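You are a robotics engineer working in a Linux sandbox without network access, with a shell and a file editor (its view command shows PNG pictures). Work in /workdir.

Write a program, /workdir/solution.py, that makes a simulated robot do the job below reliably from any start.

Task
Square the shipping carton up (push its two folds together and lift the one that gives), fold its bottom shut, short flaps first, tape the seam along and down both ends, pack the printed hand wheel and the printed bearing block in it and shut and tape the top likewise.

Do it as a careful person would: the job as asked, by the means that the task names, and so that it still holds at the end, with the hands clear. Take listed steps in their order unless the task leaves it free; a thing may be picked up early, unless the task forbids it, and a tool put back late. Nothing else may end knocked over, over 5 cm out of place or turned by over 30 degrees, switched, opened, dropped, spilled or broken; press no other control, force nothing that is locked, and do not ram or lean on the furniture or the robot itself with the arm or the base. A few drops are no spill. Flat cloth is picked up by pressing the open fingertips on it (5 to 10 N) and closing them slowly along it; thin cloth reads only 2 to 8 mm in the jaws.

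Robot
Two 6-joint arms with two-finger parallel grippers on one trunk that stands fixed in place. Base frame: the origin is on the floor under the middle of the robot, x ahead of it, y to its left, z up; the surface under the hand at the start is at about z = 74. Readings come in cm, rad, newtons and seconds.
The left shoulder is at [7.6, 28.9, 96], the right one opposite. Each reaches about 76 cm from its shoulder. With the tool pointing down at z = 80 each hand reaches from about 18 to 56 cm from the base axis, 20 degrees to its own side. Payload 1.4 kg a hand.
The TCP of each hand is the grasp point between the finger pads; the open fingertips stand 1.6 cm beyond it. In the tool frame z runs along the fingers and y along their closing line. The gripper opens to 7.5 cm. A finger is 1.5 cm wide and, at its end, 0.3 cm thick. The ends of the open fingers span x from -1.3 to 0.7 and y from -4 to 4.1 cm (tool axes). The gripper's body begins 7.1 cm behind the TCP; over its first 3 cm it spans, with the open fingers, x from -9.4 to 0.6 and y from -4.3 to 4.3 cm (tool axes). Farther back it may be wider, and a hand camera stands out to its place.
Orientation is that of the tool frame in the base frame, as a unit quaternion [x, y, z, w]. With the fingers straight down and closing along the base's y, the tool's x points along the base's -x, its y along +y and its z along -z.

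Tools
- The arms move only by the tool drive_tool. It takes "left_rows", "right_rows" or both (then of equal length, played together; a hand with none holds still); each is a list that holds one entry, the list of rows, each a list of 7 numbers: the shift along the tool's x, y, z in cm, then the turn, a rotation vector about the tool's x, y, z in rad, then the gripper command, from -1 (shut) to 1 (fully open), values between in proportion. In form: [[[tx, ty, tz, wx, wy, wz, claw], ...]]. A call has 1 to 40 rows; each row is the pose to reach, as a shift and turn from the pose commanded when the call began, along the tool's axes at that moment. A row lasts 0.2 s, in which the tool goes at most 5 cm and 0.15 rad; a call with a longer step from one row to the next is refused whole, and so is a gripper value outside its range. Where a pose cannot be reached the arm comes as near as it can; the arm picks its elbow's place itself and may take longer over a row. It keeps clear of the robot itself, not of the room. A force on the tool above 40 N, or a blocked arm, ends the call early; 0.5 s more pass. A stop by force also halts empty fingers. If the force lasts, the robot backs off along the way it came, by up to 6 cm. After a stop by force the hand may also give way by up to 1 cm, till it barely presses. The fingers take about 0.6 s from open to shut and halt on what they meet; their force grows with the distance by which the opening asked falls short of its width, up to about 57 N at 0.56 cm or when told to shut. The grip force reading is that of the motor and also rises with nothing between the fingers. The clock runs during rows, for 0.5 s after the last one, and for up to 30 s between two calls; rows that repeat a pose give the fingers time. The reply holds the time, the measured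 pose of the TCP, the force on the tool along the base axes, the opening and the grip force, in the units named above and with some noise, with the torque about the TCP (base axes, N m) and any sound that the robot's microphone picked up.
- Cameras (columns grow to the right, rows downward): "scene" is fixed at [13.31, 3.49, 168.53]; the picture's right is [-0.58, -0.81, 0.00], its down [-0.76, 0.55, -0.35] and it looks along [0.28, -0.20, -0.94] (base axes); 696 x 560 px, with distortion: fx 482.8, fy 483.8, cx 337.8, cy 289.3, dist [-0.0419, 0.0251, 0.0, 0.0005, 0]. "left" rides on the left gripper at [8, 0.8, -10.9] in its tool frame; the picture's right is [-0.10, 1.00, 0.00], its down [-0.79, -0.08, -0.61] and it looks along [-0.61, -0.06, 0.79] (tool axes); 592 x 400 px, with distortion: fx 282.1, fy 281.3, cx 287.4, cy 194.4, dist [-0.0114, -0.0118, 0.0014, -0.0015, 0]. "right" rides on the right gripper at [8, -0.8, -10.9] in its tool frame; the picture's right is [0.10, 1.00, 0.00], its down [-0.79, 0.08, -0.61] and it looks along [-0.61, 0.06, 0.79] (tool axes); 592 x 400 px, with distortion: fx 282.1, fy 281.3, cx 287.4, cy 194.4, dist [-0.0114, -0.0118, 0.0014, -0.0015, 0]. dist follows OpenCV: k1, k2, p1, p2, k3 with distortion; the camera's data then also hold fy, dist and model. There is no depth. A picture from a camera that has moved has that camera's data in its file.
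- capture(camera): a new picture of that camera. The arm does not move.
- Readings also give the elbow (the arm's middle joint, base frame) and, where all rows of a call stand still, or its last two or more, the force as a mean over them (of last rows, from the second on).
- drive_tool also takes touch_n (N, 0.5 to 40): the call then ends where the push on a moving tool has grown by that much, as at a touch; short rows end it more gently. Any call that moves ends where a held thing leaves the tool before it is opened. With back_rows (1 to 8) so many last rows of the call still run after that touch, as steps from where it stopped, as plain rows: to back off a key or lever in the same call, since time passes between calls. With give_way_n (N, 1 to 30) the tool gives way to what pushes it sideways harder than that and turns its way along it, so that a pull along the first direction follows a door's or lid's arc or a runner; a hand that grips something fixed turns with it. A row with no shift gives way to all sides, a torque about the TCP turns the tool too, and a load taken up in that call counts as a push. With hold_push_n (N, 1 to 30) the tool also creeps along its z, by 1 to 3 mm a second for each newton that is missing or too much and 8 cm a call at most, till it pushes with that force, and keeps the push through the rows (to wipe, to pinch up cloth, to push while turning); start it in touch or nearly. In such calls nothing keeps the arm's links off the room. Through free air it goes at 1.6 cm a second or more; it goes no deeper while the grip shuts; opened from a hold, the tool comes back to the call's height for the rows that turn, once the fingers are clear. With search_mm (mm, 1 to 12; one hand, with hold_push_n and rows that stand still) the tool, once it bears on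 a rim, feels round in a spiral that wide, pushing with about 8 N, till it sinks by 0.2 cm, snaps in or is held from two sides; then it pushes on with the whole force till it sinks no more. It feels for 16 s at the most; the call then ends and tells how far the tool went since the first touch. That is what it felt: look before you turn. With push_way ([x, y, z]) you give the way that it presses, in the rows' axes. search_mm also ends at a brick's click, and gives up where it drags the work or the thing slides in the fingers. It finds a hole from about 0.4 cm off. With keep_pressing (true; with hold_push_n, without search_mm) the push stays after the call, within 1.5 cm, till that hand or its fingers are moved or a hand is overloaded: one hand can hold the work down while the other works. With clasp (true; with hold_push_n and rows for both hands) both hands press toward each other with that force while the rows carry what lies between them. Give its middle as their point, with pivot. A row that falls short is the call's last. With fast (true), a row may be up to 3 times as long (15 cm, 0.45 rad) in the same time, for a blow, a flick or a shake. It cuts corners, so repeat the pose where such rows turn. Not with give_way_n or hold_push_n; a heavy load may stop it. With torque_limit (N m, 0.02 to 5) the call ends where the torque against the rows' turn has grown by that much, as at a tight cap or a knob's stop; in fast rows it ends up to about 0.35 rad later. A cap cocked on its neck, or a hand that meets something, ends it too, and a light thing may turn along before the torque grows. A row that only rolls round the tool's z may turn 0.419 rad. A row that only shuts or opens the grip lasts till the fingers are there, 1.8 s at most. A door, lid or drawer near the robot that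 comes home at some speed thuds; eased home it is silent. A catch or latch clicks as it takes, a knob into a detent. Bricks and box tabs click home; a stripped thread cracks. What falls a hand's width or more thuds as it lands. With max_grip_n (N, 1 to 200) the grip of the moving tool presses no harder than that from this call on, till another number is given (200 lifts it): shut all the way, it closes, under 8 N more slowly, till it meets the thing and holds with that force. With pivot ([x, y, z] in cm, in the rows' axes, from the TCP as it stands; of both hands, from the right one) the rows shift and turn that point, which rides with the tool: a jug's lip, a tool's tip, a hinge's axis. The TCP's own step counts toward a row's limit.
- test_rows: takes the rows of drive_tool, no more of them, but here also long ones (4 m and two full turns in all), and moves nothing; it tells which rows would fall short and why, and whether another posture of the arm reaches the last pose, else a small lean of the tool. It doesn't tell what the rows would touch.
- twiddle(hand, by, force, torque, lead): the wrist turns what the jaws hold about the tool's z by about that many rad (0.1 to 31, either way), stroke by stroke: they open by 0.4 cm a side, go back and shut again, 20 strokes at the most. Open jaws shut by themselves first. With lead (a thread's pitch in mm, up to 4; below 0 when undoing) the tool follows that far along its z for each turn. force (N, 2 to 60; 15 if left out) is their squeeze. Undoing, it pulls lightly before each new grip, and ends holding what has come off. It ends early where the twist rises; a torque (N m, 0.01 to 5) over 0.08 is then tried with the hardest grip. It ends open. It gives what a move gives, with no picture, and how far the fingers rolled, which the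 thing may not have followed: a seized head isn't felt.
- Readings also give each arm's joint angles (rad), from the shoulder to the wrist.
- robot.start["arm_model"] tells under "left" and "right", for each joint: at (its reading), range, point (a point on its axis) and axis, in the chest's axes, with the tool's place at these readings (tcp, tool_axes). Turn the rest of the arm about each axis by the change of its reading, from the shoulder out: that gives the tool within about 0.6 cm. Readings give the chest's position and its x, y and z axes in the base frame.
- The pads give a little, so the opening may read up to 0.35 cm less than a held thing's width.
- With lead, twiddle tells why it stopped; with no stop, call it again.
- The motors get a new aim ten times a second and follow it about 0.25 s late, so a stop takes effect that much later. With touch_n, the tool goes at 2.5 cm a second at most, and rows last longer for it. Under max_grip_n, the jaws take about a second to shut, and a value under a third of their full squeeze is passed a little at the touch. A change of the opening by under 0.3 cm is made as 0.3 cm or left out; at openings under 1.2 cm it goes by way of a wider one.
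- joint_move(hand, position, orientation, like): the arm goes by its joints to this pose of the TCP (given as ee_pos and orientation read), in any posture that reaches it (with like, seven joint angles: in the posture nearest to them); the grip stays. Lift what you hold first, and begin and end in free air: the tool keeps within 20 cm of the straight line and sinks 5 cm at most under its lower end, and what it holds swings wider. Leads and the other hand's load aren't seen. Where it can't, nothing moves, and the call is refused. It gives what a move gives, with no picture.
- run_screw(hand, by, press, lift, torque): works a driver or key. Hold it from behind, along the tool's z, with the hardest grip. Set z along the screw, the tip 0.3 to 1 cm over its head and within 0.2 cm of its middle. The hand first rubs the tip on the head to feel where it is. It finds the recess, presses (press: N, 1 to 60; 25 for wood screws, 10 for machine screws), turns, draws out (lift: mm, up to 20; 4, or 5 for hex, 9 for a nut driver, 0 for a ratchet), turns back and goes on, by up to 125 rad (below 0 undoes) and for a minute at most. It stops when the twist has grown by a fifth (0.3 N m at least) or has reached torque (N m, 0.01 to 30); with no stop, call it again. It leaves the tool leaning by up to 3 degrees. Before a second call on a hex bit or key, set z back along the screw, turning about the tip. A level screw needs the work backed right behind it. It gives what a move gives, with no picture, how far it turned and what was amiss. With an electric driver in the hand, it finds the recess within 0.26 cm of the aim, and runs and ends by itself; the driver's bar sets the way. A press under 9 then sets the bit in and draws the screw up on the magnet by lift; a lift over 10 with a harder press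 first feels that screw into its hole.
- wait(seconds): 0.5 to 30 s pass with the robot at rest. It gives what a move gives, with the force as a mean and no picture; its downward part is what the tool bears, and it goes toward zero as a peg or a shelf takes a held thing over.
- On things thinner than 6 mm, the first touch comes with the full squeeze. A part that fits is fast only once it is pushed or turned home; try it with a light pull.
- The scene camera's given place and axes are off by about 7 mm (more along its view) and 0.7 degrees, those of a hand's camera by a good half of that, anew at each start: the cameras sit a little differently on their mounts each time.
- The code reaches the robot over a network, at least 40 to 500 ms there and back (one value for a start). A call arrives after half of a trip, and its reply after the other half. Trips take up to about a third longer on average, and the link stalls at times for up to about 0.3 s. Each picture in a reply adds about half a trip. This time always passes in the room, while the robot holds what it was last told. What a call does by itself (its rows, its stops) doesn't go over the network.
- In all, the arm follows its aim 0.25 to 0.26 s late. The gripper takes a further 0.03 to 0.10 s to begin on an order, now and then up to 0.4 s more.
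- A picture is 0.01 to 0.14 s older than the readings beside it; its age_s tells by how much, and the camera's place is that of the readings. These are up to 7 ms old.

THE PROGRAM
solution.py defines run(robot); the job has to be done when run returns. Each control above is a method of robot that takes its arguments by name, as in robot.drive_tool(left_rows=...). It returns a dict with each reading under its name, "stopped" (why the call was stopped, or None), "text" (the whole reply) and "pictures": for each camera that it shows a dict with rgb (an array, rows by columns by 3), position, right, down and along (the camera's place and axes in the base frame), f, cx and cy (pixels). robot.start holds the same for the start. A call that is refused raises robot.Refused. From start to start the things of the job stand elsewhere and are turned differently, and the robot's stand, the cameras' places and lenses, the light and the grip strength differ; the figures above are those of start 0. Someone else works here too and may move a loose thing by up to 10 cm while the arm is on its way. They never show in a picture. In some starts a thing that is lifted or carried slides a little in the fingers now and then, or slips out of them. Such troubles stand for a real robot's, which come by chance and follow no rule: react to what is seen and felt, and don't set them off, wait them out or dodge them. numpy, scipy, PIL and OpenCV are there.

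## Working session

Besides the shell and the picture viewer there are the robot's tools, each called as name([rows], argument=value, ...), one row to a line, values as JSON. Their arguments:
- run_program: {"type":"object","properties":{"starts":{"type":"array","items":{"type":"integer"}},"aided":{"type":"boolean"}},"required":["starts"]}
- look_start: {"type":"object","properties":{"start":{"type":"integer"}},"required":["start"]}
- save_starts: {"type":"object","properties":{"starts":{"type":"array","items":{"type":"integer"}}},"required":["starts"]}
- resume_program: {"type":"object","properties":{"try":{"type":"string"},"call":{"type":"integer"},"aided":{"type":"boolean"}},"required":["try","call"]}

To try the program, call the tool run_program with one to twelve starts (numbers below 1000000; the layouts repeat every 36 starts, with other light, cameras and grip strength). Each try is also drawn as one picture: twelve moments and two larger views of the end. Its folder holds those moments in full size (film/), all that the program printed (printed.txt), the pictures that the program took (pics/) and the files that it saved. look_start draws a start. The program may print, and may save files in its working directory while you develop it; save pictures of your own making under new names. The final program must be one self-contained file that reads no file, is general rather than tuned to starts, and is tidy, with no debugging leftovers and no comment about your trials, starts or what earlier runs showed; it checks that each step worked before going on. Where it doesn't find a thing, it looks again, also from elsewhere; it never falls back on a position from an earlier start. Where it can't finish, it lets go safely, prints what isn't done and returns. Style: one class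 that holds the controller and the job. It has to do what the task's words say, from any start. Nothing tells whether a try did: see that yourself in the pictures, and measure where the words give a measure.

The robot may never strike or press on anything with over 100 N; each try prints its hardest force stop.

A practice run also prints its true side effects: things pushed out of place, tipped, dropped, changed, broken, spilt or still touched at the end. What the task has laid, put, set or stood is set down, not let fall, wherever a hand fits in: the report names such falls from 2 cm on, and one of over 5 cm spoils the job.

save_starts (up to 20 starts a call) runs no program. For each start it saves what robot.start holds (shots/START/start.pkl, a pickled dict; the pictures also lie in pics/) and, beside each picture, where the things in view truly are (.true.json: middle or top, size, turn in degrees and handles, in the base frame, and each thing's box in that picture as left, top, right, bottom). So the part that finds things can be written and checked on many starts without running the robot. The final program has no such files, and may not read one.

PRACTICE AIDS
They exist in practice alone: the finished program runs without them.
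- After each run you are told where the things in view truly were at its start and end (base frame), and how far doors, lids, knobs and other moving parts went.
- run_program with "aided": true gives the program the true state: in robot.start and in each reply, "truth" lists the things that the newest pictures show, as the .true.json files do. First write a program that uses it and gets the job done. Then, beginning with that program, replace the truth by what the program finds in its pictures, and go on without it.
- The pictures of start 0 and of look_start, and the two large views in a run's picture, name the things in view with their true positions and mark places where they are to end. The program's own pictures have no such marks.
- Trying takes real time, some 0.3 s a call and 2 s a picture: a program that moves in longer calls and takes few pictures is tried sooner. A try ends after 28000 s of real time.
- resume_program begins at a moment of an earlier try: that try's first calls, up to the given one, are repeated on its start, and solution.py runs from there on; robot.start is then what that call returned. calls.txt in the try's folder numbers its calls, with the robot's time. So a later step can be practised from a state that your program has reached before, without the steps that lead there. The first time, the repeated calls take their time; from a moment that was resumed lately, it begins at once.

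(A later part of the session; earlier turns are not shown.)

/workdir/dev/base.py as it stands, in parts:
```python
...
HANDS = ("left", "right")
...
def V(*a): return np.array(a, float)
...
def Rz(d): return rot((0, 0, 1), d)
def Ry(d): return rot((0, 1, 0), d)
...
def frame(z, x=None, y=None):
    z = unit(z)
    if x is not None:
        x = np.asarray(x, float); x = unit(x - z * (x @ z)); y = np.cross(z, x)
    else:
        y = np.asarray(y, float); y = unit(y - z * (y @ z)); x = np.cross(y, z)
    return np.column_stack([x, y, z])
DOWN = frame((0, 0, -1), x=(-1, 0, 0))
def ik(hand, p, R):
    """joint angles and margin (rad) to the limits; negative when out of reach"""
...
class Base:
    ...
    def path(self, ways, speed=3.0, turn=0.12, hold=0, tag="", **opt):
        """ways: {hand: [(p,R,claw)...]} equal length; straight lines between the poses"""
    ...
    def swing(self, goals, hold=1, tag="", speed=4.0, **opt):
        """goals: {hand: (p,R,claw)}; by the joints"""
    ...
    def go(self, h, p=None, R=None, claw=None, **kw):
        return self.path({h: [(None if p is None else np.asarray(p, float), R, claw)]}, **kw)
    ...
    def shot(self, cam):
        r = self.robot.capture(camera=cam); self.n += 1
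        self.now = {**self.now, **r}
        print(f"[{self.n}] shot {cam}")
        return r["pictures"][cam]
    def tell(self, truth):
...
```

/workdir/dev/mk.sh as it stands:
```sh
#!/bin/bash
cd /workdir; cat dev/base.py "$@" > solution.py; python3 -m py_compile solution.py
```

```bash
cd /workdir; python3 dev/last.py 8 4 1.0 1.5; cat $(ls -d runs/* | tail -1)/printed.txt | cut -c1-200
```

```text
/workdir/runs/016_start27 ['052_scene.png', '053_left.png', '054_right.png', '056_scene.png', '059_scene.png', '062_scene.png', '064_scene.png', '066_scene.png']
[1]  t=52.3 
    l p=[42.52 14.31 90.7 ] e=[-0.06  0.15 -0.12] er=[-0.   0.2 -0.1] F=[ 1.9 -0.6 -2.3] w=0.0 g=44.2
      truth: C@[43.4, -7.5, 74.2] y-95.0 t0 lW=81 rW=81 bW=99 l_b=0 r_b=-0 b_b=0 f_b=0 l_t=0 r_t=-0 b_t=0 f_t=0 red tape gun@[46.6, -44.1, 76.9] y10.0 t0
[2]  t=53.3 
    r p=[ 42.54 -32.5   95.66] e=[-0.05 -0.15  0.03] er=[0. 0. 0.] F=[-2.4  0.9  0.1] w=0.0 g=44.7
      truth: C@[43.4, -7.5, 74.2] y-95.0 t0 lW=81 rW=81 bW=99 l_b=0 r_b=-0 b_b=0 f_b=0 l_t=0 r_t=-0 b_t=0 f_t=0 red tape gun@[46.6, -44.1, 76.9] y10.0 t0
[3]  t=55.5 
    l p=[29.04 14.77 89.8 ] e=[ 1.04 -1.23 -0.2 ] er=[-4.4  5.1 -1.8] F=[ 2.7 -1.3  0.9] w=3.81 g=0.1
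    r p=[ 28.1  -29.31  93.22] e=[2.1  0.69 3.22] er=[4.8 9.3 4.8] F=[0.6 0.2 0.3] w=3.81 g=0.1 right hand out of reach, approached as far as the arm can: row 8 (row 8: the arm would meet the robot's 
      truth: C@[43.4, -7.5, 74.2] y-95.0 t0 rW=81 lW=81 bW=99 l_b=0 r_b=-0 b_b=0 f_b=0 r_t=-0 l_t=0 b_t=0 f_t=0 red tape gun@[46.6, -44.1, 76.9] y10.0 t0
[4]  t=56.3 
    l p=[28.44 13.35 89.36] e=[-6.09 10.59  7.56] er=[-1.6 22.  -1.8] F=[-1.1  2.4 -0.9] w=3.81 g=0.2
    r p=[ 28.1  -29.31  93.22] e=[ -4.57 -10.75  11.42] er=[ 5.6 27.2  5.4] F=[ 0.  -0.4 -0.3] w=3.81 g=0.0 right hand out of reach, approached as far as the arm can: row 1 (row 1: the arm would meet 
      truth: C@[43.4, -7.5, 74.2] y-95.0 t0 rW=81 lW=81 bW=99 l_b=0 r_b=-0 b_b=0 f_b=0 r_t=-0 l_t=0 b_t=0 f_t=0 red tape gun@[46.6, -44.1, 76.9] y10.0 t0
[5] shot scene
[6] shot left
[7] shot right
[8]  t=57.4 
    l p=[29.66 11.49 88.16] e=[-4.87  8.73  6.36] er=[-1.4 18.  -1.4] F=[-0.9  1.4  0.6] w=3.81 g=0.0
    r p=[ 28.25 -29.08  92.99] e=[ -4.42 -10.52  11.19] er=[ 5.7 26.5  5.2] F=[ 2.2 -1.2  1.9] w=3.81 g=0.0 right hand out of reach, approached as far as the arm can: row 1 (row 1: the arm would meet 
      truth: C@[43.4, -7.5, 74.2] y-95.0 t0 lW=81 rW=81 bW=99 l_b=0 r_b=-0 b_b=0 f_b=0 l_t=0 r_t=-0 b_t=0 f_t=0 red tape gun@[46.6, -44.1, 76.9] y10.0 t0
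[9] shot scene
!! out of reach left  -0.015
[10]  t=63.5 
    l p=[32.68  5.41 97.43] e=[-0.32  0.71 -0.07] er=[ 1.3 -0.2 -0.2] F=[-2.8  2.8 -1.8] w=0.0 g=7.9
    r p=[ 32.89 -17.26  97.45] e=[-0.11 -0.56 -0.05] er=[-1.8  0.1  0.2] F=[-1.8 -3.  -0.5] w=0.0 g=14.0
      truth: C@[39.8, -6.8, 80.3] y-89.0 t25 rW=83 lW=83 bW=97 r_b=5 l_b=3 b_b=-0 f_b=1 r_t=-0 l_t=0 b_t=0 f_t=2 red tape gun@[46.6, -44.1, 76.9] y10.0 t0
[11] shot scene
!! out of reach left  -0.015
[12]  t=65.0 
    l p=[32.68  5.4  97.43] e=[-0.32  0.7  -0.07] er=[ 1.3 -0.2 -0.2] F=[-2.7  4.  -1.4] w=0.0 g=7.9
    r p=[ 32.9  -17.26  97.45] e=[-0.1  -0.56 -0.05] er=[-1.7  0.1  0.2] F=[-2.2 -2.8 -1.1] w=0.0 g=14.1
      truth: C@[39.8, -6.8, 80.3] y-89.0 t25 rW=83 lW=83 bW=97 r_b=5 l_b=3 b_b=-0 f_b=1 r_t=-0 l_t=0 b_t=0 f_t=2 red tape gun@[46.6, -44.1, 76.9] y10.0 t0
!! out of reach left  -0.007
[13]  t=66.9 
    l p=[36.71  5.34 97.49] e=[-0.29  0.64 -0.11] er=[ 1.5  0.6 -0.2] F=[ 3.8 -1.4  2.4] w=0.0 g=7.9
    r p=[ 36.84 -17.3   97.53] e=[-0.16 -0.6  -0.07] er=[-1.6  0.3 -0.1] F=[-2.2 -2.4 -0.4] w=0.0 g=14.6
      truth: C@[43.1, -6.6, 80.3] y-90.0 t26 rW=83 lW=83 bW=97 r_b=4 l_b=3 b_b=-0 f_b=1 r_t=-0 l_t=0 b_t=0 f_t=2 red tape gun@[46.6, -44.1, 76.9] y10.0 t0
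[14] shot scene
[15]  t=69.5 
    l p=[40.64  5.31 96.33] e=[-0.36  0.61  0.03] er=[1.2 0.8 0.2] F=[-2.6  2.5 -0.5] w=0.0 g=7.4
    r p=[ 40.84 -17.31  96.22] e=[-0.16 -0.61 -0.08] er=[-1.6  0.2 -0.3] F=[-0.6 -1.1  0.6] w=0.0 g=13.9
      truth: C@[47.8, -6.2, 79.5] y-91.0 t22 rW=83 lW=83 bW=97 r_b=4 l_b=3 b_b=-0 f_b=1 r_t=-0 l_t=0 b_t=0 f_t=2 red tape gun@[46.6, -44.1, 76.9] y10.0 t0
[16] shot scene
[17]  t=71.2 
    l p=[40.33  7.49 96.34] e=[-0.67  2.79  0.04] er=[6.8 1.3 0. ] F=[1.9 8.3 0.1] w=3.72 g=0.0
    r p=[ 40.51 -18.89  96.3 ] e=[-0.49 -2.19  0.  ] er=[-5.5  0.9 -0.3] F=[-1.2 -9.6  0.6] w=3.72 g=0.1
      truth: C@[47.8, -6.0, 79.2] y-90.0 t21 rW=83 lW=83 bW=97 r_b=3 l_b=2 b_b=-1 f_b=1 r_t=-0 l_t=0 b_t=0 f_t=3 red tape gun@[46.6, -44.1, 76.9] y10.0 t0
[18] shot scene
```

View /tmp/a.png

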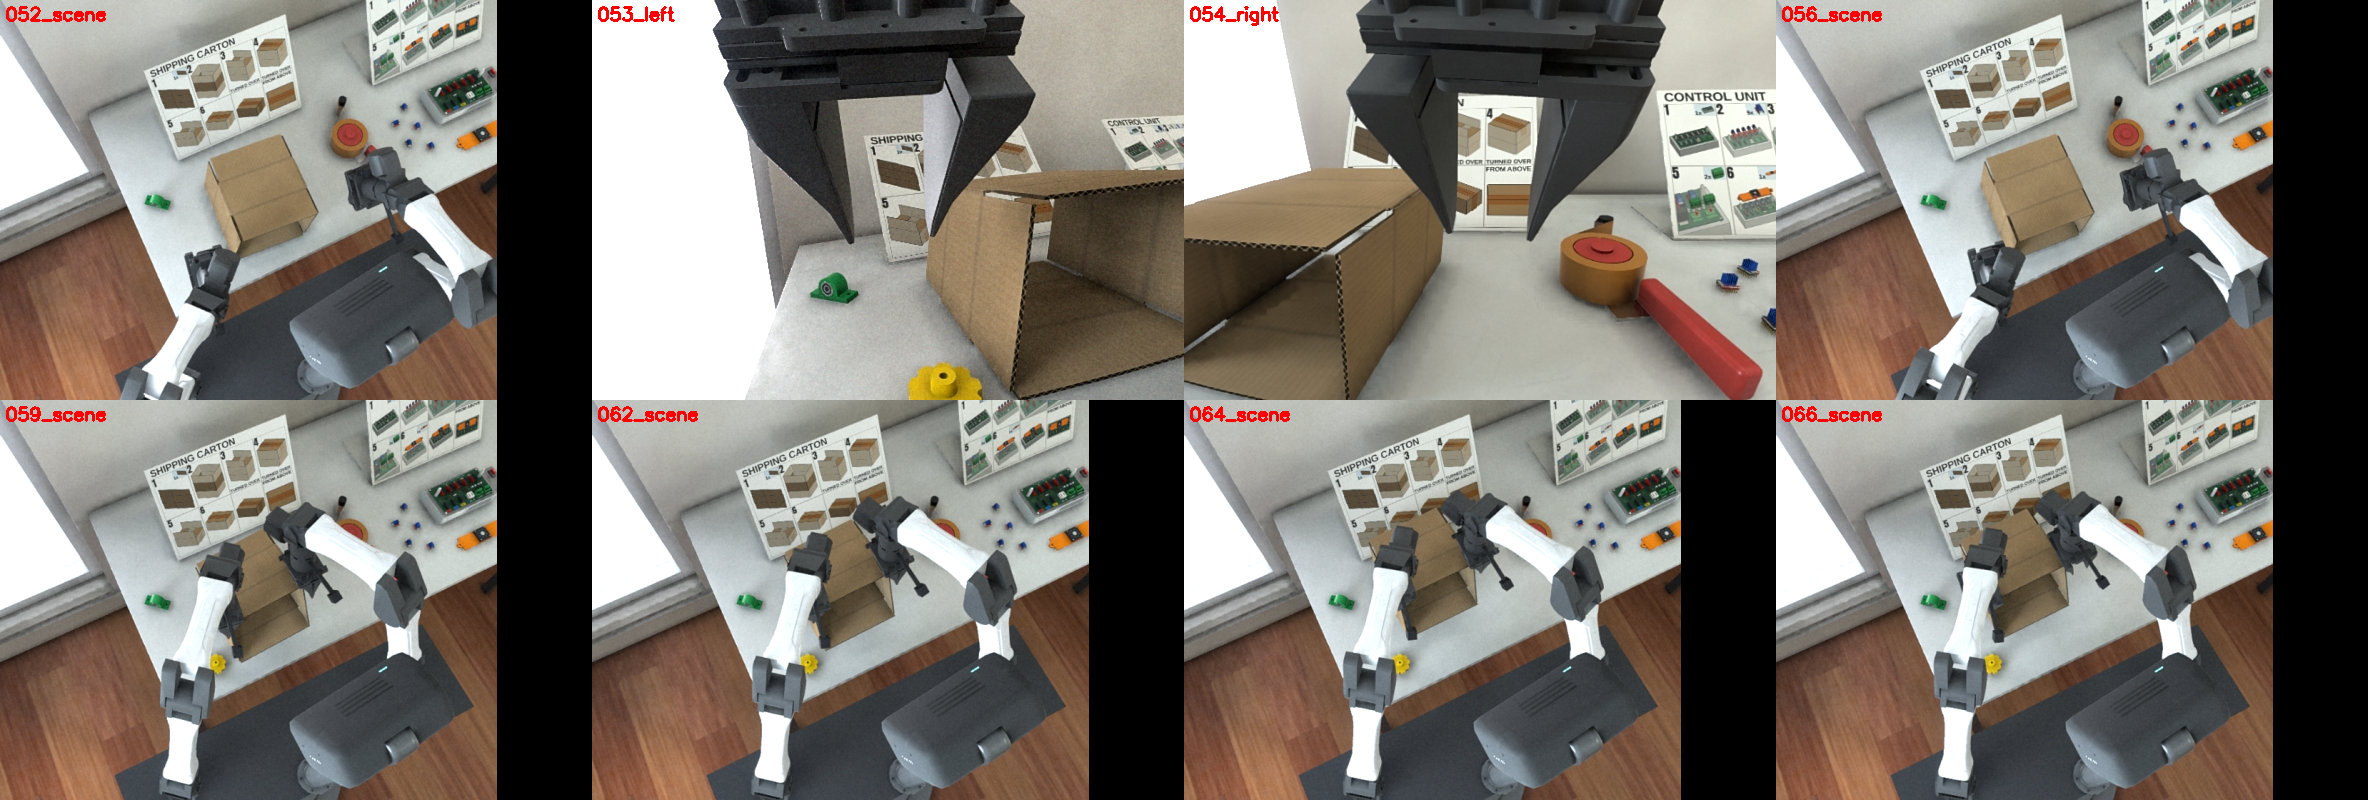

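```bash
cd /workdir; cat > dev/e5.py <<'EOF'
import re
def run(robot):
    b = Base(robot)
    b.swing({"left":(V(35,40,95),DOWN),"right":(V(42,-25,92),Ry(-20)@DOWN)})
    p0,R0=b.aim["right"]
    first=True
    for y in (-5,-18,-30):
      for th in (10,25,45,70,90):
        s=f"y={y} th={th}:"
        for z in (79,85,91,97,104):
            R=Ry(th-90)@DOWN
            xs=[x for x in range(46,14,-1) if ik("right",V(x,y,z),R)[1]>0.0]
            if not xs: s+="   -   "; continue
            rows=[[*map(float,R0.T@(V(x,y,z)-p0)),*map(float,Rot.from_matrix(R0.T@R).as_rotvec()),0.0] for x in xs]
            t=robot.test_rows(right_rows=[rows])["text"]
            m=re.search(r"rows? (\d+)[^;]*?(robot|itself|meet)",t)
            if first and m: print(t); first=False
            if m:
                x=xs[int(m.group(1))-1]; cam=V(x,y,z)+R@V(8,-.8,-10.9)
                s+=f" | z{z} x{x} cam({cam[0]:.0f},{cam[2]:.0f})"
            else: s+=f" | z{z} ok{xs[-1]}"
        print(s)
EOF
dev/mk.sh dev/e5.py
```

```text
(no output)
```

run_program(starts=[27], aided=true)

```text
start 27: the program ran to its end; ended at 7 s after 71 calls; force stops 0; side effects: none; picture: runs/017_start27/film.png
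truly, at the start (base frame, cm): shipping carton middle [43.2, -5.5, 74.2], turned -90.0 degrees; printed hand wheel middle [33.0, 9.2, 75.5], turned 38.0 degrees; shipping carton inside top [39.0, -5.5, 81.8], turned -90.0 degrees; printed bearing block middle [57.3, 16.7, 75.7], turned 49.0 degrees; shipping carton back bottom flap middle [34.6, -20.5, 75.1], turned to 0.0 degrees (shut 90.0, open 0.0); shipping carton front bottom flap middle [34.6, -5.5, 74.2], turned to 0.0 degrees (shut 90.0, open 0.0); shipping carton left bottom flap middle [35.0, -2.5, 74.8], turned to 0.0 degrees (shut 90.0, open 0.0); shipping carton back wall middle [43.2, -20.5, 75.1], turned to 178.0 degrees (shut 90.0, open 0.0); shipping carton left wall middle [43.2, -2.5, 74.8], turned to 2.0 degrees (shut 90.0, open 0.0); shipping carton back top flap middle [51.8, -20.5, 75.1], turned to 0.0 degrees (shut 90.0, open 0.0); shipping carton front top flap middle [51.8, -5.5, 74.2], turned to 0.0 degrees (shut 90.0, open 0.0); shipping carton left top flap middle [51.4, -2.5, 74.8], turned to 0.0 degrees (shut 90.0, open 0.0); red tape gun middle [46.6, -44.1, 76.9], turned 10.0 degrees
truly, at the end (base frame, cm): shipping carton middle [43.2, -5.5, 74.2], turned -90.0 degrees; printed hand wheel middle [33.0, 9.2, 75.5], turned 38.0 degrees; shipping carton inside top [39.0, -5.5, 81.8], turned -90.0 degrees; printed bearing block middle [57.3, 16.7, 75.7], turned 49.0 degrees; shipping carton back wall middle [43.2, -20.5, 75.1], turned to 178.0 degrees (shut 90.0, open 0.0); shipping carton back bottom flap middle [34.6, -20.5, 75.1], turned to 0.0 degrees (shut 90.0, open 0.0); shipping carton back top flap middle [51.8, -20.5, 75.1], turned to 0.0 degrees (shut 90.0, open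 0.0); red tape gun middle [46.6, -44.1, 76.9], turned 10.0 degrees; shipping carton front bottom flap middle [34.6, -5.5, 74.2], turned to 0.0 degrees (shut 90.0, open 0.0); shipping carton front top flap middle [51.8, -5.5, 74.2], turned to 0.0 degrees (shut 90.0, open 0.0); shipping carton left wall middle [43.2, -2.5, 74.8], turned to 2.0 degrees (shut 90.0, open 0.0); shipping carton left bottom flap middle [35.0, -2.5, 74.8], turned to 0.0 degrees (shut 90.0, open 0.0); shipping carton left top flap middle [51.4, -2.5, 74.8], turned to 0.0 degrees (shut 90.0, open 0.0); carton leaflet middle [76.6, -15.0, 87.3], turned -90.0 degrees; stepper driver middle [41.5, -59.0, 75.1], turned 82.0 degrees; stepper driver middle [48.9, -59.0, 75.1], turned -5.0 degrees
truly, parts that move: shipping carton back bottom flap turns from 90 (shut) to 0 (open) degrees: 0 at the start, 0 to 0 on the way, 0 at the end; shipping carton front bottom flap turns from 90 (shut) to 0 (open) degrees: 0 at the start, 0 to 0 on the way, 0 at the end; shipping carton left bottom flap turns from 90 (shut) to 0 (open) degrees: 0 at the start, 0 to 0 on the way, 0 at the end; shipping carton back wall turns from 90 (shut) to 0 (open) degrees: 178 at the start, 178 to 178 on the way, 178 at the end; shipping carton left wall turns from 90 (shut) to 0 (open) degrees: 2 at the start, 2 to 2 on the way, 2 at the end; shipping carton back top flap turns from 90 (shut) to 0 (open) degrees: 0 at the start, 0 to 0 on the way, 0 at the end; shipping carton front top flap turns from 90 (shut) to 0 (open) degrees: 0 at the start, 0 to 0 on the way, 0 at the end; shipping carton left top flap turns from 90 (shut) to 0 (open) degrees: 0 at the start, 0 to 0 on the way, 0 at the end
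[1]  t=1.8 
    l p=[34.92 40.08 94.96] e=[-0.08  0.08 -0.04] er=[-0.1  0.3 -0.1] F=[2.5 0.8 0.5] w=7.5 g=0.1
    r p=[ 41.9  -25.01  91.89] e=[-0.1  -0.01 -0.11] er=[ 0.   0.1 -0.1] F=[-2.4 -0.9 -0.4] w=7.5 g=0.0
      truth: C@[43.2, -5.5, 74.2] y-90.0 t0 bW=178 lW=2 b_b=0 f_b=0 l_b=0 b_t=0 f_t=0 l_t=0 red tape gun@[46.6, -44.1, 76.9] y10.0 t0
right hand would fall short: row 8, 9, 10, 11, 12, 13, 14, 15, 16, 17, 18, 19, 20, 21, 22, 23, 24, 25, 26, 27 (row 8: the arm would meet the robot's body; short by 1.2 cm and 0.0 rad; no clear posture reaches the last pose from here)
y=-5 th=10: | z79 x39 cam(27,73) | z85 x30 cam(18,79) | z91 x31 cam(19,85) | z97 ok20 | z104 ok20
y=-5 th=25: | z79 x30 cam(17,76) | z85 x32 cam(19,82) | z91 x15 cam(2,88) | z97 x15 cam(2,94) | z104 ok17
y=-5 th=45: | z79 x32 cam(19,81) | z85 x17 cam(4,87) | z91 ok15 | z97 ok15 | z104 ok15
y=-5 th=70: | z79 x27 cam(16,87) | z85 x17 cam(6,93) | z91 ok15 | z97 ok15 | z104 ok15
y=-5 th=90: | z79 x16 cam(8,90) | z85 x16 cam(8,96) | z91 ok15 | z97 ok15   -   
y=-18 th=10: | z79 x22 cam(10,73) | z85 ok21 | z91 ok21 | z97 ok21 | z104 ok22
y=-18 th=25: | z79 x20 cam(7,76) | z85 x32 cam(19,82) | z91 x24 cam(11,88) | z97 ok17 | z104 ok20
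y=-18 th=45: | z79 x32 cam(19,81) | z85 x24 cam(11,87) | z91 ok15 | z97 ok15 | z104 ok17
y=-18 th=70: | z79 x27 cam(16,87) | z85 x17 cam(6,93) | z91 ok15 | z97 ok15 | z104 ok15
y=-18 th=90: | z79 x16 cam(8,90) | z85 x16 cam(8,96) | z91 ok15 | z97 ok15   -   
y=-30 th=10:   -      -    | z91 ok39 | z97 ok29 | z104 x27 cam(15,98)
y=-30 th=25: | z79 ok39 | z85 ok36 | z91 x26 cam(13,88) | z97 x28 cam(15,94) | z104 x25 cam(12,101)
y=-30 th=45: | z79 x31 cam(18,81) | z85 x25 cam(12,87) | z91 x28 cam(15,93) | z97 x27 cam(14,99) | z104 ok15
y=-30 th=70: | z79 x27 cam(16,87) | z85 x25 cam(14,93) | z91 x25 cam(14,99) | z97 x17 cam(6,105) | z104 ok16
y=-30 th=90: | z79 x20 cam(12,90) | z85 x22 cam(14,96) | z91 x20 cam(12,102) | z97 ok15   -
```

```bash
cd /workdir; cat >> dev/base.py <<'EOF'
def flap_R(yaw, th, sgn): return Rz(yaw) @ Ry(th) @ frame((1, 0, 0), x=(0, sgn, 0))
EOF
cat > dev/s4.py <<'EOF'
import sys; sys.path.insert(0,'dev')
from base import *
for h in HANDS:
 for sgn in (1,-1):
  for yc in (-8,-18):
    for xc,z in ((28,90),(33,89.4),(40,89.4),(38,98),(44,98),(48,96.5),(52,96.5)):
        ok=[th for th in range(-30,150,5) if ik(h,V(xc,yc,z),flap_R(0,th,sgn))[1]>0.03]
        print(f"{h[0]} sgn{sgn} y{yc} x{xc} z{z}:{ok[0] if ok else None}..{ok[-1] if ok else None}",end=" | ")
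    print()
EOF
python3 dev/s4.py
```

```text
l sgn1 y-8 x28 z90:0..95 | l sgn1 y-8 x33 z89.4:0..85 | l sgn1 y-8 x40 z89.4:-5..70 | l sgn1 y-8 x38 z98:-5..60 | l sgn1 y-8 x44 z98:-10..50 | l sgn1 y-8 x48 z96.5:-10..45 | l sgn1 y-8 x52 z96.5:-15..40 | 
l sgn1 y-18 x28 z90:0..40 | l sgn1 y-18 x33 z89.4:-5..40 | l sgn1 y-18 x40 z89.4:-5..30 | l sgn1 y-18 x38 z98:-5..25 | l sgn1 y-18 x44 z98:-10..20 | l sgn1 y-18 x48 z96.5:-10..15 | l sgn1 y-18 x52 z96.5:-5..5 | 
l sgn-1 y-8 x28 z90:None..None | l sgn-1 y-8 x33 z89.4:5..5 | l sgn-1 y-8 x40 z89.4:0..15 | l sgn-1 y-8 x38 z98:0..10 | l sgn-1 y-8 x44 z98:-5..15 | l sgn-1 y-8 x48 z96.5:-5..20 | l sgn-1 y-8 x52 z96.5:-10..25 | 
l sgn-1 y-18 x28 z90:0..0 | l sgn-1 y-18 x33 z89.4:0..5 | l sgn-1 y-18 x40 z89.4:-5..10 | l sgn-1 y-18 x38 z98:-5..10 | l sgn-1 y-18 x44 z98:-10..10 | l sgn-1 y-18 x48 z96.5:-15..15 | l sgn-1 y-18 x52 z96.5:-20..20 | 
r sgn1 y-8 x28 z90:None..None | r sgn1 y-8 x33 z89.4:10..115 | r sgn1 y-8 x40 z89.4:10..105 | r sgn1 y-8 x38 z98:0..25 | r sgn1 y-8 x44 z98:0..90 | r sgn1 y-8 x48 z96.5:0..85 | r sgn1 y-8 x52 z96.5:0..80 | 
r sgn1 y-18 x28 z90:60..120 | r sgn1 y-18 x33 z89.4:35..115 | r sgn1 y-18 x40 z89.4:15..110 | r sgn1 y-18 x38 z98:10..95 | r sgn1 y-18 x44 z98:0..90 | r sgn1 y-18 x48 z96.5:5..90 | r sgn1 y-18 x52 z96.5:0..85 | 
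r sgn-1 y-8 x28 z90:5..115 | r sgn-1 y-8 x33 z89.4:5..110 | r sgn-1 y-8 x40 z89.4:5..100 | r sgn-1 y-8 x38 z98:0..90 | r sgn-1 y-8 x44 z98:0..80 | r sgn-1 y-8 x48 z96.5:-5..80 | r sgn-1 y-8 x52 z96.5:-5..70 | 
r sgn-1 y-18 x28 z90:15..120 | r sgn-1 y-18 x33 z89.4:15..115 | r sgn-1 y-18 x40 z89.4:10..105 | r sgn-1 y-18 x38 z98:0..95 | r sgn-1 y-18 x44 z98:0..90 | r sgn-1 y-18 x48 z96.5:0..85 | r sgn-1 y-18 x52 z96.5:0..80 | 
```

```bash
cd /workdir; cat > dev/e4.py <<'EOF'
def run(robot):
    b = Base(robot)
    yaw=-5; g=V(33.2,-9,89.4)
    b.go("left", b.aim["left"][0]+V(0,8,12))
    b.go("right", b.aim["right"][0]+V(0,-2,4))
    b.swing({"right":(V(32,-22,99),flap_R(yaw,30,-1),0.3)})
    b.swing({"right":(g+V(-5,.4,1),flap_R(yaw,15,-1),0.3)}); b.shot("right")
    b.go("right", g, speed=1.5, hold=1); b.shot("right"); b.shot("scene")
    b.go("right", claw=-1, hold=5, max_grip_n=30); b.shot("scene")
    b.path({"right":[(V(35,-10,94),flap_R(-3,25,-1)),(V(40,-11,99.5),flap_R(0,50,-1)),(V(45,-12,101),flap_R(0,74,-1))]},speed=1.5,turn=.08,hold=2); b.shot("scene")
    b.path({"right":[(V(47,-12,99),flap_R(0,76,-1))]},speed=1,hold=1)
    b.path({"right":[(V(49,-12,97.5),flap_R(0,76,-1))]},speed=1,hold=1)
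    b.path({"right":[(V(49.7,-12,96.0),flap_R(0,78,-1))]},speed=1,hold=1); b.shot("scene")
    b.go("right", claw=0, hold=3); b.shot("scene")
    b.path({"right":[(V(48.7,-12,101.5),flap_R(0,68,-1))]},speed=1,hold=1); b.shot("scene")
EOF
dev/mk.sh dev/e4.py
```

```text
(no output)
```

resume_program(try="runs/010_start27", call=31, aided=true)

```text
start 27: the program ran to its end; ended at 77 s after 20 calls; force stops 0; side effects: none; picture: runs/018_start27/film.png
truly, at the start (base frame, cm): shipping carton middle [43.2, -5.5, 74.2], turned -90.0 degrees; printed hand wheel middle [33.0, 9.2, 75.5], turned 38.0 degrees; shipping carton inside top [39.0, -5.5, 81.8], turned -90.0 degrees; printed bearing block middle [57.3, 16.7, 75.7], turned 49.0 degrees; shipping carton back bottom flap middle [34.6, -20.5, 75.1], turned to 0.0 degrees (shut 90.0, open 0.0); shipping carton front bottom flap middle [34.6, -5.5, 74.2], turned to 0.0 degrees (shut 90.0, open 0.0); shipping carton left bottom flap middle [35.0, -2.5, 74.8], turned to 0.0 degrees (shut 90.0, open 0.0); shipping carton back wall middle [43.2, -20.5, 75.1], turned to 178.0 degrees (shut 90.0, open 0.0); shipping carton left wall middle [43.2, -2.5, 74.8], turned to 2.0 degrees (shut 90.0, open 0.0); shipping carton back top flap middle [51.8, -20.5, 75.1], turned to 0.0 degrees (shut 90.0, open 0.0); shipping carton front top flap middle [51.8, -5.5, 74.2], turned to 0.0 degrees (shut 90.0, open 0.0); shipping carton left top flap middle [51.4, -2.5, 74.8], turned to 0.0 degrees (shut 90.0, open 0.0); red tape gun middle [46.6, -44.1, 76.9], turned 10.0 degrees
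truly, at the end (base frame, cm): shipping carton middle [47.5, -6.9, 74.2], turned -94.0 degrees; printed hand wheel middle [33.0, 9.2, 75.5], turned 38.0 degrees; printed bearing block middle [57.3, 16.7, 75.7], turned 49.0 degrees; shipping carton back wall middle [47.3, -9.2, 89.4], turned to 99.0 degrees (shut 90.0, open 0.0); shipping carton back top flap middle [55.9, -9.9, 89.4], turned to 0.0 degrees (shut 90.0, open 0.0); shipping carton back bottom flap middle [38.7, -8.6, 88.9], turned to 6.3 degrees (shut 90.0, open 0.0); shipping carton left bottom flap middle [40.0, 3.2, 81.8], turned to 0.0 degrees (shut 90.0, open 0.0); shipping carton left wall middle [48.2, 2.6, 81.8], turned to 81.0 degrees (shut 90.0, open 0.0); shipping carton right wall middle [46.6, -18.7, 81.8], turned to 81.0 degrees (shut 90.0, open 0.0); shipping carton right top flap middle [54.8, -19.3, 81.7], turned to -0.0 degrees (shut 90.0, open 0.0); shipping carton right bottom flap middle [38.4, -18.1, 81.7], turned to -0.1 degrees (shut 90.0, open 0.0); shipping carton left top flap middle [56.5, 2.0, 81.8], turned to 0.0 degrees (shut 90.0, open 0.0); shipping carton front top flap middle [56.1, -7.6, 74.2], turned to 0.0 degrees (shut 90.0, open 0.0); shipping carton front bottom flap middle [38.9, -6.2, 74.3], turned to 1.3 degrees (shut 90.0, open 0.0); carton leaflet middle [76.6, -15.0, 87.3], turned -90.0 degrees; red tape gun middle [46.6, -44.1, 76.9], turned 10.0 degrees
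truly, parts that move: shipping carton back bottom flap turns from 90 (shut) to 0 (open) degrees: 0 at the start, 0 to 19.4 on the way, 6.3 at the end; shipping carton front bottom flap turns from 90 (shut) to 0 (open) degrees: 0 at the start, 0 to 5.5 on the way, 1.3 at the end; shipping carton left bottom flap turns from 90 (shut) to 0 (open) degrees: 0 at the start, 0 to 0 on the way, 0 at the end; shipping carton back wall turns from 90 (shut) to 0 (open) degrees: 178 at the start, 91.4 to 178 on the way, 99 at the end; shipping carton left wall turns from 90 (shut) to 0 (open) degrees: 2 at the start, 2 to 88.6 on the way, 81 at the end; shipping carton back top flap turns from 90 (shut) to 0 (open) degrees: 0 at the start, 0 to 0 on the way, 0 at the end; shipping carton front top flap turns from 90 (shut) to 0 (open) degrees: 0 at the start, 0 to 0 on the way, 0 at the end; shipping carton left top flap turns from 90 (shut) to 0 (open) degrees: 0 at the start, 0 to 0 on the way, 0 at the end
-0.53  0.78] er=[-0.6 -1.8 -0.6] F=[ 0.1 -1.1  5.2] w=4.79 g=0.1
      truth: C@[43.4, -7.2, 74.8] y-96.0 t6 bW=92 rW=88 lW=88 b_b=10 r_b=-0 f_b=6 l_b=0 l_t=0 b_t=0 r_t=-0 f_t=0 red tape gun@[46.6, -44.1, 76.9] y10.0 t0
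[5] shot right
[6]  t=61.3 
    r p=[33.16 -9.5  90.29] e=[-0.04 -0.5   0.89] er=[-0.1 -2.  -1.5] F=[-3.1 -2.4  5.2] w=4.79 g=0.0
      truth: C@[47.5, -6.9, 74.5] y-94.0 t4 bW=93 rW=87 lW=87 b_b=19 r_b=-0 f_b=4 l_b=0 b_t=0 l_t=0 r_t=-0 f_t=0 red tape gun@[46.6, -44.1, 76.9] y10.0 t0
[7] shot right
[8] shot scene
[9]  t=65.0 
    r p=[33.16 -9.3  89.82] e=[-0.04 -0.3   0.42] er=[ 0.1 -1.1 -0.6] F=[-1.2  0.1  2. ] w=0.0 g=0.1
      truth: C@[47.5, -6.9, 74.2] y-94.0 t1 bW=91 rW=89 lW=89 b_b=9 r_b=-0 f_b=1 l_b=0 b_t=0 l_t=0 r_t=-0 f_t=0 red tape gun@[46.6, -44.1, 76.9] y10.0 t0
[10] shot scene
[11]  t=69.3 
    r p=[ 44.96 -12.13 101.13] e=[-0.04 -0.13  0.13] er=[ 0.1 -0.1  0.2] F=[1.  0.7 0.1] w=0.0 g=0.1
      truth: C@[47.5, -6.9, 74.2] y-94.0 t0 bW=99 rW=81 lW=81 b_b=6 l_b=0 r_b=-0 f_b=1 b_t=0 r_t=-0 l_t=0 f_t=0 red tape gun@[46.6, -44.1, 76.9] y10.0 t0
[12] shot scene
[13]  t=70.8 
    r p=[ 46.94 -12.05  99.25] e=[-0.06 -0.05  0.25] er=[ 0.3 -0.5 -0.1] F=[1.1 1.1 1.7] w=0.0 g=0.2
      truth: C@[47.5, -6.9, 74.2] y-94.0 t0 bW=99 rW=81 lW=81 b_b=6 l_b=0 r_b=-0 f_b=1 b_t=0 r_t=-0 l_t=0 f_t=0 red tape gun@[46.6, -44.1, 76.9] y10.0 t0
[14]  t=72.2 
    r p=[ 48.85 -12.05  97.69] e=[-0.15 -0.05  0.19] er=[ 0.3 -0.4 -0.1] F=[-2.7 -1.3 -0.8] w=0.0 g=0.1
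      truth: C@[47.5, -6.9, 74.2] y-94.0 t0 bW=99 rW=81 lW=81 b_b=6 l_b=0 r_b=-0 f_b=1 b_t=0 r_t=-0 l_t=0 f_t=0 red tape gun@[46.6, -44.1, 76.9] y10.0 t0
[15]  t=73.3 
    r p=[ 49.64 -12.03  96.17] e=[-0.06 -0.03  0.17] er=[ 0.3 -0.2  0.1] F=[2.5 2.  1.3] w=0.0 g=0.0
      truth: C@[47.5, -6.9, 74.2] y-94.0 t0 bW=99 rW=81 lW=81 b_b=6 l_b=0 r_b=-0 f_b=1 b_t=0 r_t=-0 l_t=0 f_t=0 red tape gun@[46.6, -44.1, 76.9] y10.0 t0
[16] shot scene
[17]  t=75.2 
    r p=[ 49.59 -12.02  96.02] e=[-0.11 -0.02  0.02] er=[ 0.1 -0.   0.2] F=[0.9 1.2 1.2] w=3.7 g=0.0
      truth: C@[47.5, -6.9, 74.2] y-94.0 t0 bW=99 rW=81 lW=81 b_b=6 r_b=-0 l_b=0 f_b=1 b_t=0 r_t=-0 l_t=0 f_t=0 red tape gun@[46.6, -44.1, 76.9] y10.0 t0
[18] shot scene
[19]  t=77.3 
    r p=[ 48.65 -11.97 101.45] e=[-0.05  0.03 -0.05] er=[0.2 0.4 0.4] F=[ 1.5 -0.6 -0.1] w=3.7 g=0.0
      truth: C@[47.5, -6.9, 74.2] y-94.0 t0 bW=99 lW=81 rW=81 b_b=6 l_b=0 r_b=-0 f_b=1 b_t=0 r_t=-0 l_t=0 f_t=0 red tape gun@[46.6, -44.1, 76.9] y10.0 t0
[20] shot scene
```

```bash
cd /workdir; python3 dev/last.py 8 4 1.0 1.5; cat $(ls -d runs/* | tail -1)/printed.txt | cut -c1-150 | head -32
```

```text
/workdir/runs/018_start27 ['052_right.png', '054_right.png', '055_scene.png', '057_scene.png', '059_scene.png', '063_scene.png', '065_scene.png', '067_scene.png']
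[1]  t=52.5 
    l p=[42.44 19.25 92.71] e=[-0.14  0.09 -0.11] er=[-0.   0.2 -0.1] F=[-0.4 -0.7 -2.1] w=0.0 g=44.2
      truth: C@[43.4, -7.5, 74.2] y-95.0 t0 rW=81 bW=99 lW=81 r_b=-0 l_b=0 b_b=0 f_b=0 r_t=-0 b_t=0 l_t=0 f_t=0 red tape gun@[46.6, -44.1, 76.9] y10.0
[2]  t=53.5 
    r p=[ 42.51 -30.41  99.73] e=[-0.08 -0.06  0.1 ] er=[0. 0. 0.] F=[-3.7  1.5 -1.7] w=0.0 g=44.7
      truth: C@[43.4, -7.5, 74.2] y-95.0 t0 lW=81 rW=81 bW=99 l_b=0 r_b=-0 b_b=0 f_b=0 r_t=-0 l_t=0 b_t=0 f_t=0 red tape gun@[46.6, -44.1, 76.9] y10.0
[3]  t=57.9 
    r p=[ 31.97 -22.13  99.  ] e=[-0.03 -0.13  0.  ] er=[ 0.4 -0.1 -0.1] F=[ 0.8  0.7 -0.3] w=4.82 g=0.1
      truth: C@[43.4, -7.5, 74.2] y-95.0 t0 bW=99 rW=81 lW=81 b_b=0 r_b=-0 l_b=0 f_b=0 l_t=0 b_t=0 r_t=-0 f_t=0 red tape gun@[46.6, -44.1, 76.9] y10.0
[4]  t=59.7 
    r p=[28.2  -9.13 91.18] e=[-0.   -0.53  0.78] er=[-0.6 -1.8 -0.6] F=[ 0.1 -1.1  5.2] w=4.79 g=0.1
      truth: C@[43.4, -7.2, 74.8] y-96.0 t6 bW=92 rW=88 lW=88 b_b=10 r_b=-0 f_b=6 l_b=0 l_t=0 b_t=0 r_t=-0 f_t=0 red tape gun@[46.6, -44.1, 76.9] y10.
[5] shot right
[6]  t=61.3 
    r p=[33.16 -9.5  90.29] e=[-0.04 -0.5   0.89] er=[-0.1 -2.  -1.5] F=[-3.1 -2.4  5.2] w=4.79 g=0.0
      truth: C@[47.5, -6.9, 74.5] y-94.0 t4 bW=93 rW=87 lW=87 b_b=19 r_b=-0 f_b=4 l_b=0 b_t=0 l_t=0 r_t=-0 f_t=0 red tape gun@[46.6, -44.1, 76.9] y10.
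[7] shot right
[8] shot scene
[9]  t=65.0 
    r p=[33.16 -9.3  89.82] e=[-0.04 -0.3   0.42] er=[ 0.1 -1.1 -0.6] F=[-1.2  0.1  2. ] w=0.0 g=0.1
      truth: C@[47.5, -6.9, 74.2] y-94.0 t1 bW=91 rW=89 lW=89 b_b=9 r_b=-0 f_b=1 l_b=0 b_t=0 l_t=0 r_t=-0 f_t=0 red tape gun@[46.6, -44.1, 76.9] y10.0
[10] shot scene
[11]  t=69.3 
    r p=[ 44.96 -12.13 101.13] e=[-0.04 -0.13  0.13] er=[ 0.1 -0.1  0.2] F=[1.  0.7 0.1] w=0.0 g=0.1
      truth: C@[47.5, -6.9, 74.2] y-94.0 t0 bW=99 rW=81 lW=81 b_b=6 l_b=0 r_b=-0 f_b=1 b_t=0 r_t=-0 l_t=0 f_t=0 red tape gun@[46.6, -44.1, 76.9] y10.0
[12] shot scene
[13]  t=70.8 
    r p=[ 46.94 -12.05  99.25] e=[-0.06 -0.05  0.25] er=[ 0.3 -0.5 -0.1] F=[1.1 1.1 1.7] w=0.0 g=0.2
      truth: C@[47.5, -6.9, 74.2] y-94.0 t0 bW=99 rW=81 lW=81 b_b=6 l_b=0 r_b=-0 f_b=1 b_t=0 r_t=-0 l_t=0 f_t=0 red tape gun@[46.6, -44.1, 76.9] y10.0
[14]  t=72.2 
    r p=[ 48.85 -12.05  97.69] e=[-0.15 -0.05  0.19] er=[ 0.3 -0.4 -0.1] F=[-2.7 -1.3 -0.8] w=0.0 g=0.1
      truth: C@[47.5, -6.9, 74.2] y-94.0 t0 bW=99 rW=81 lW=81 b_b=6 l_b=0 r_b=-0 f_b=1 b_t=0 r_t=-0 l_t=0 f_t=0 red tape gun@[46.6, -44.1, 76.9] y10.0
```

View /tmp/a.png

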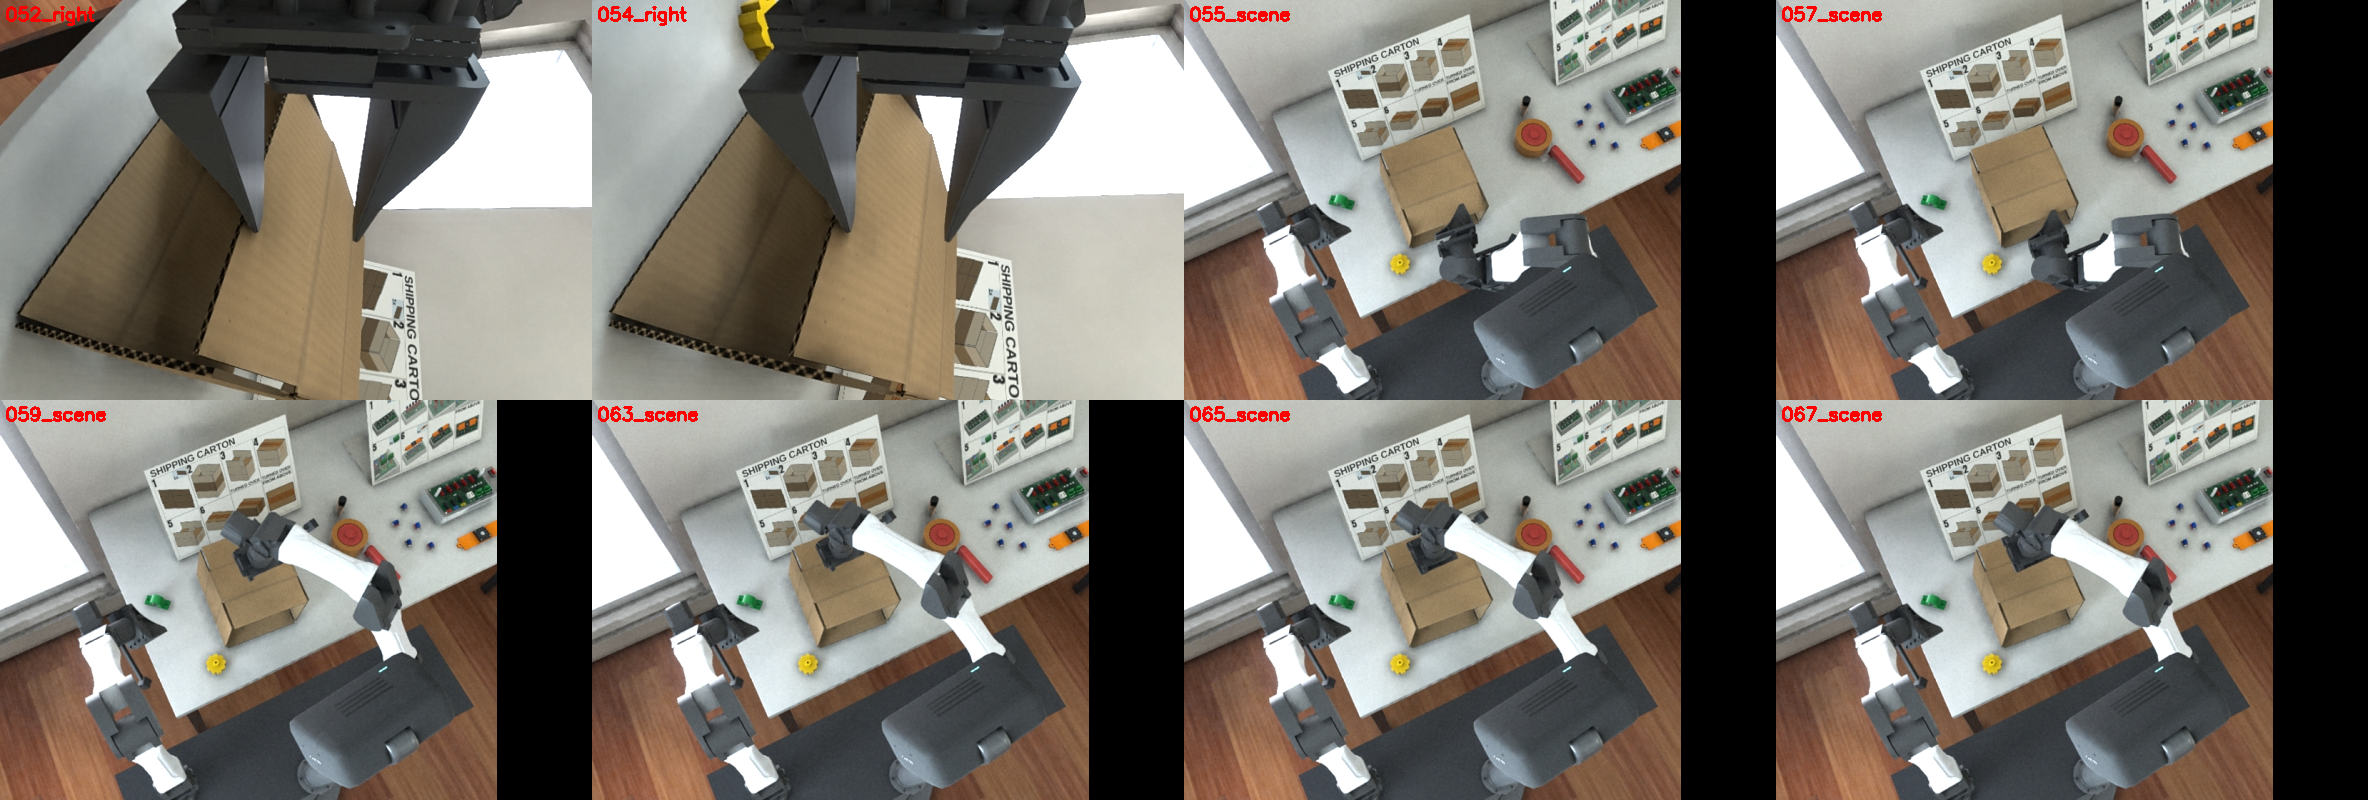

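```bash
cd /workdir; cat >> dev/base.py <<'EOF'
def C(b, n): return np.array(b.truth["shipping carton " + n]["centre"])
EOF
cat > dev/e4.py <<'EOF'
def run(robot):
    b = Base(robot); b.shot("scene"); b.tell(b.now["truth"])
    yaw=-4; g=V(37.4,-8.6,88.9)
    b.swing({"right":(V(30,-12,99),flap_R(yaw,25,-1),0.5)})
    b.path({"right":[(g+V(-7,.4,1),flap_R(yaw,18,-1),0.5)]},hold=1); b.shot("right")
    b.go("right", g, flap_R(yaw,12,-1), speed=1.5, hold=1); b.shot("right"); b.shot("scene")
    b.go("right", claw=-1, hold=5, max_grip_n=30); b.shot("scene")
    b.path({"right":[(V(38,-10,94),flap_R(-3,25,-1)),(V(41,-11,99.5),flap_R(0,50,-1)),(V(45,-12,101),flap_R(0,74,-1))]},speed=1.5,turn=.08,hold=2); b.shot("scene")
    b.path({"right":[(V(47,-12,99),flap_R(0,76,-1))]},speed=1,hold=1)
    b.path({"right":[(V(49,-12,97.5),flap_R(0,76,-1))]},speed=1,hold=1)
    b.path({"right":[(V(49.7,-12,96.0),flap_R(0,78,-1))]},speed=1,hold=1); b.shot("scene")
    b.go("right", claw=0, hold=3); b.shot("scene")
    b.path({"right":[(V(48.7,-12,101.5),flap_R(0,68,-1))]},speed=1,hold=1); b.shot("scene")
EOF
dev/mk.sh dev/e4.py; tail -1 runs/018_start27/calls.txt
cat > dev/show.sh <<'EOF'
#!/bin/bash
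# show.sh n cols scale [gain]
cd /workdir; python3 dev/last.py $1 $2 $3 ${4:-1.3} >/dev/null
EOF
chmod +x dev/show.sh
```

```text
51 77.4 s capture
```

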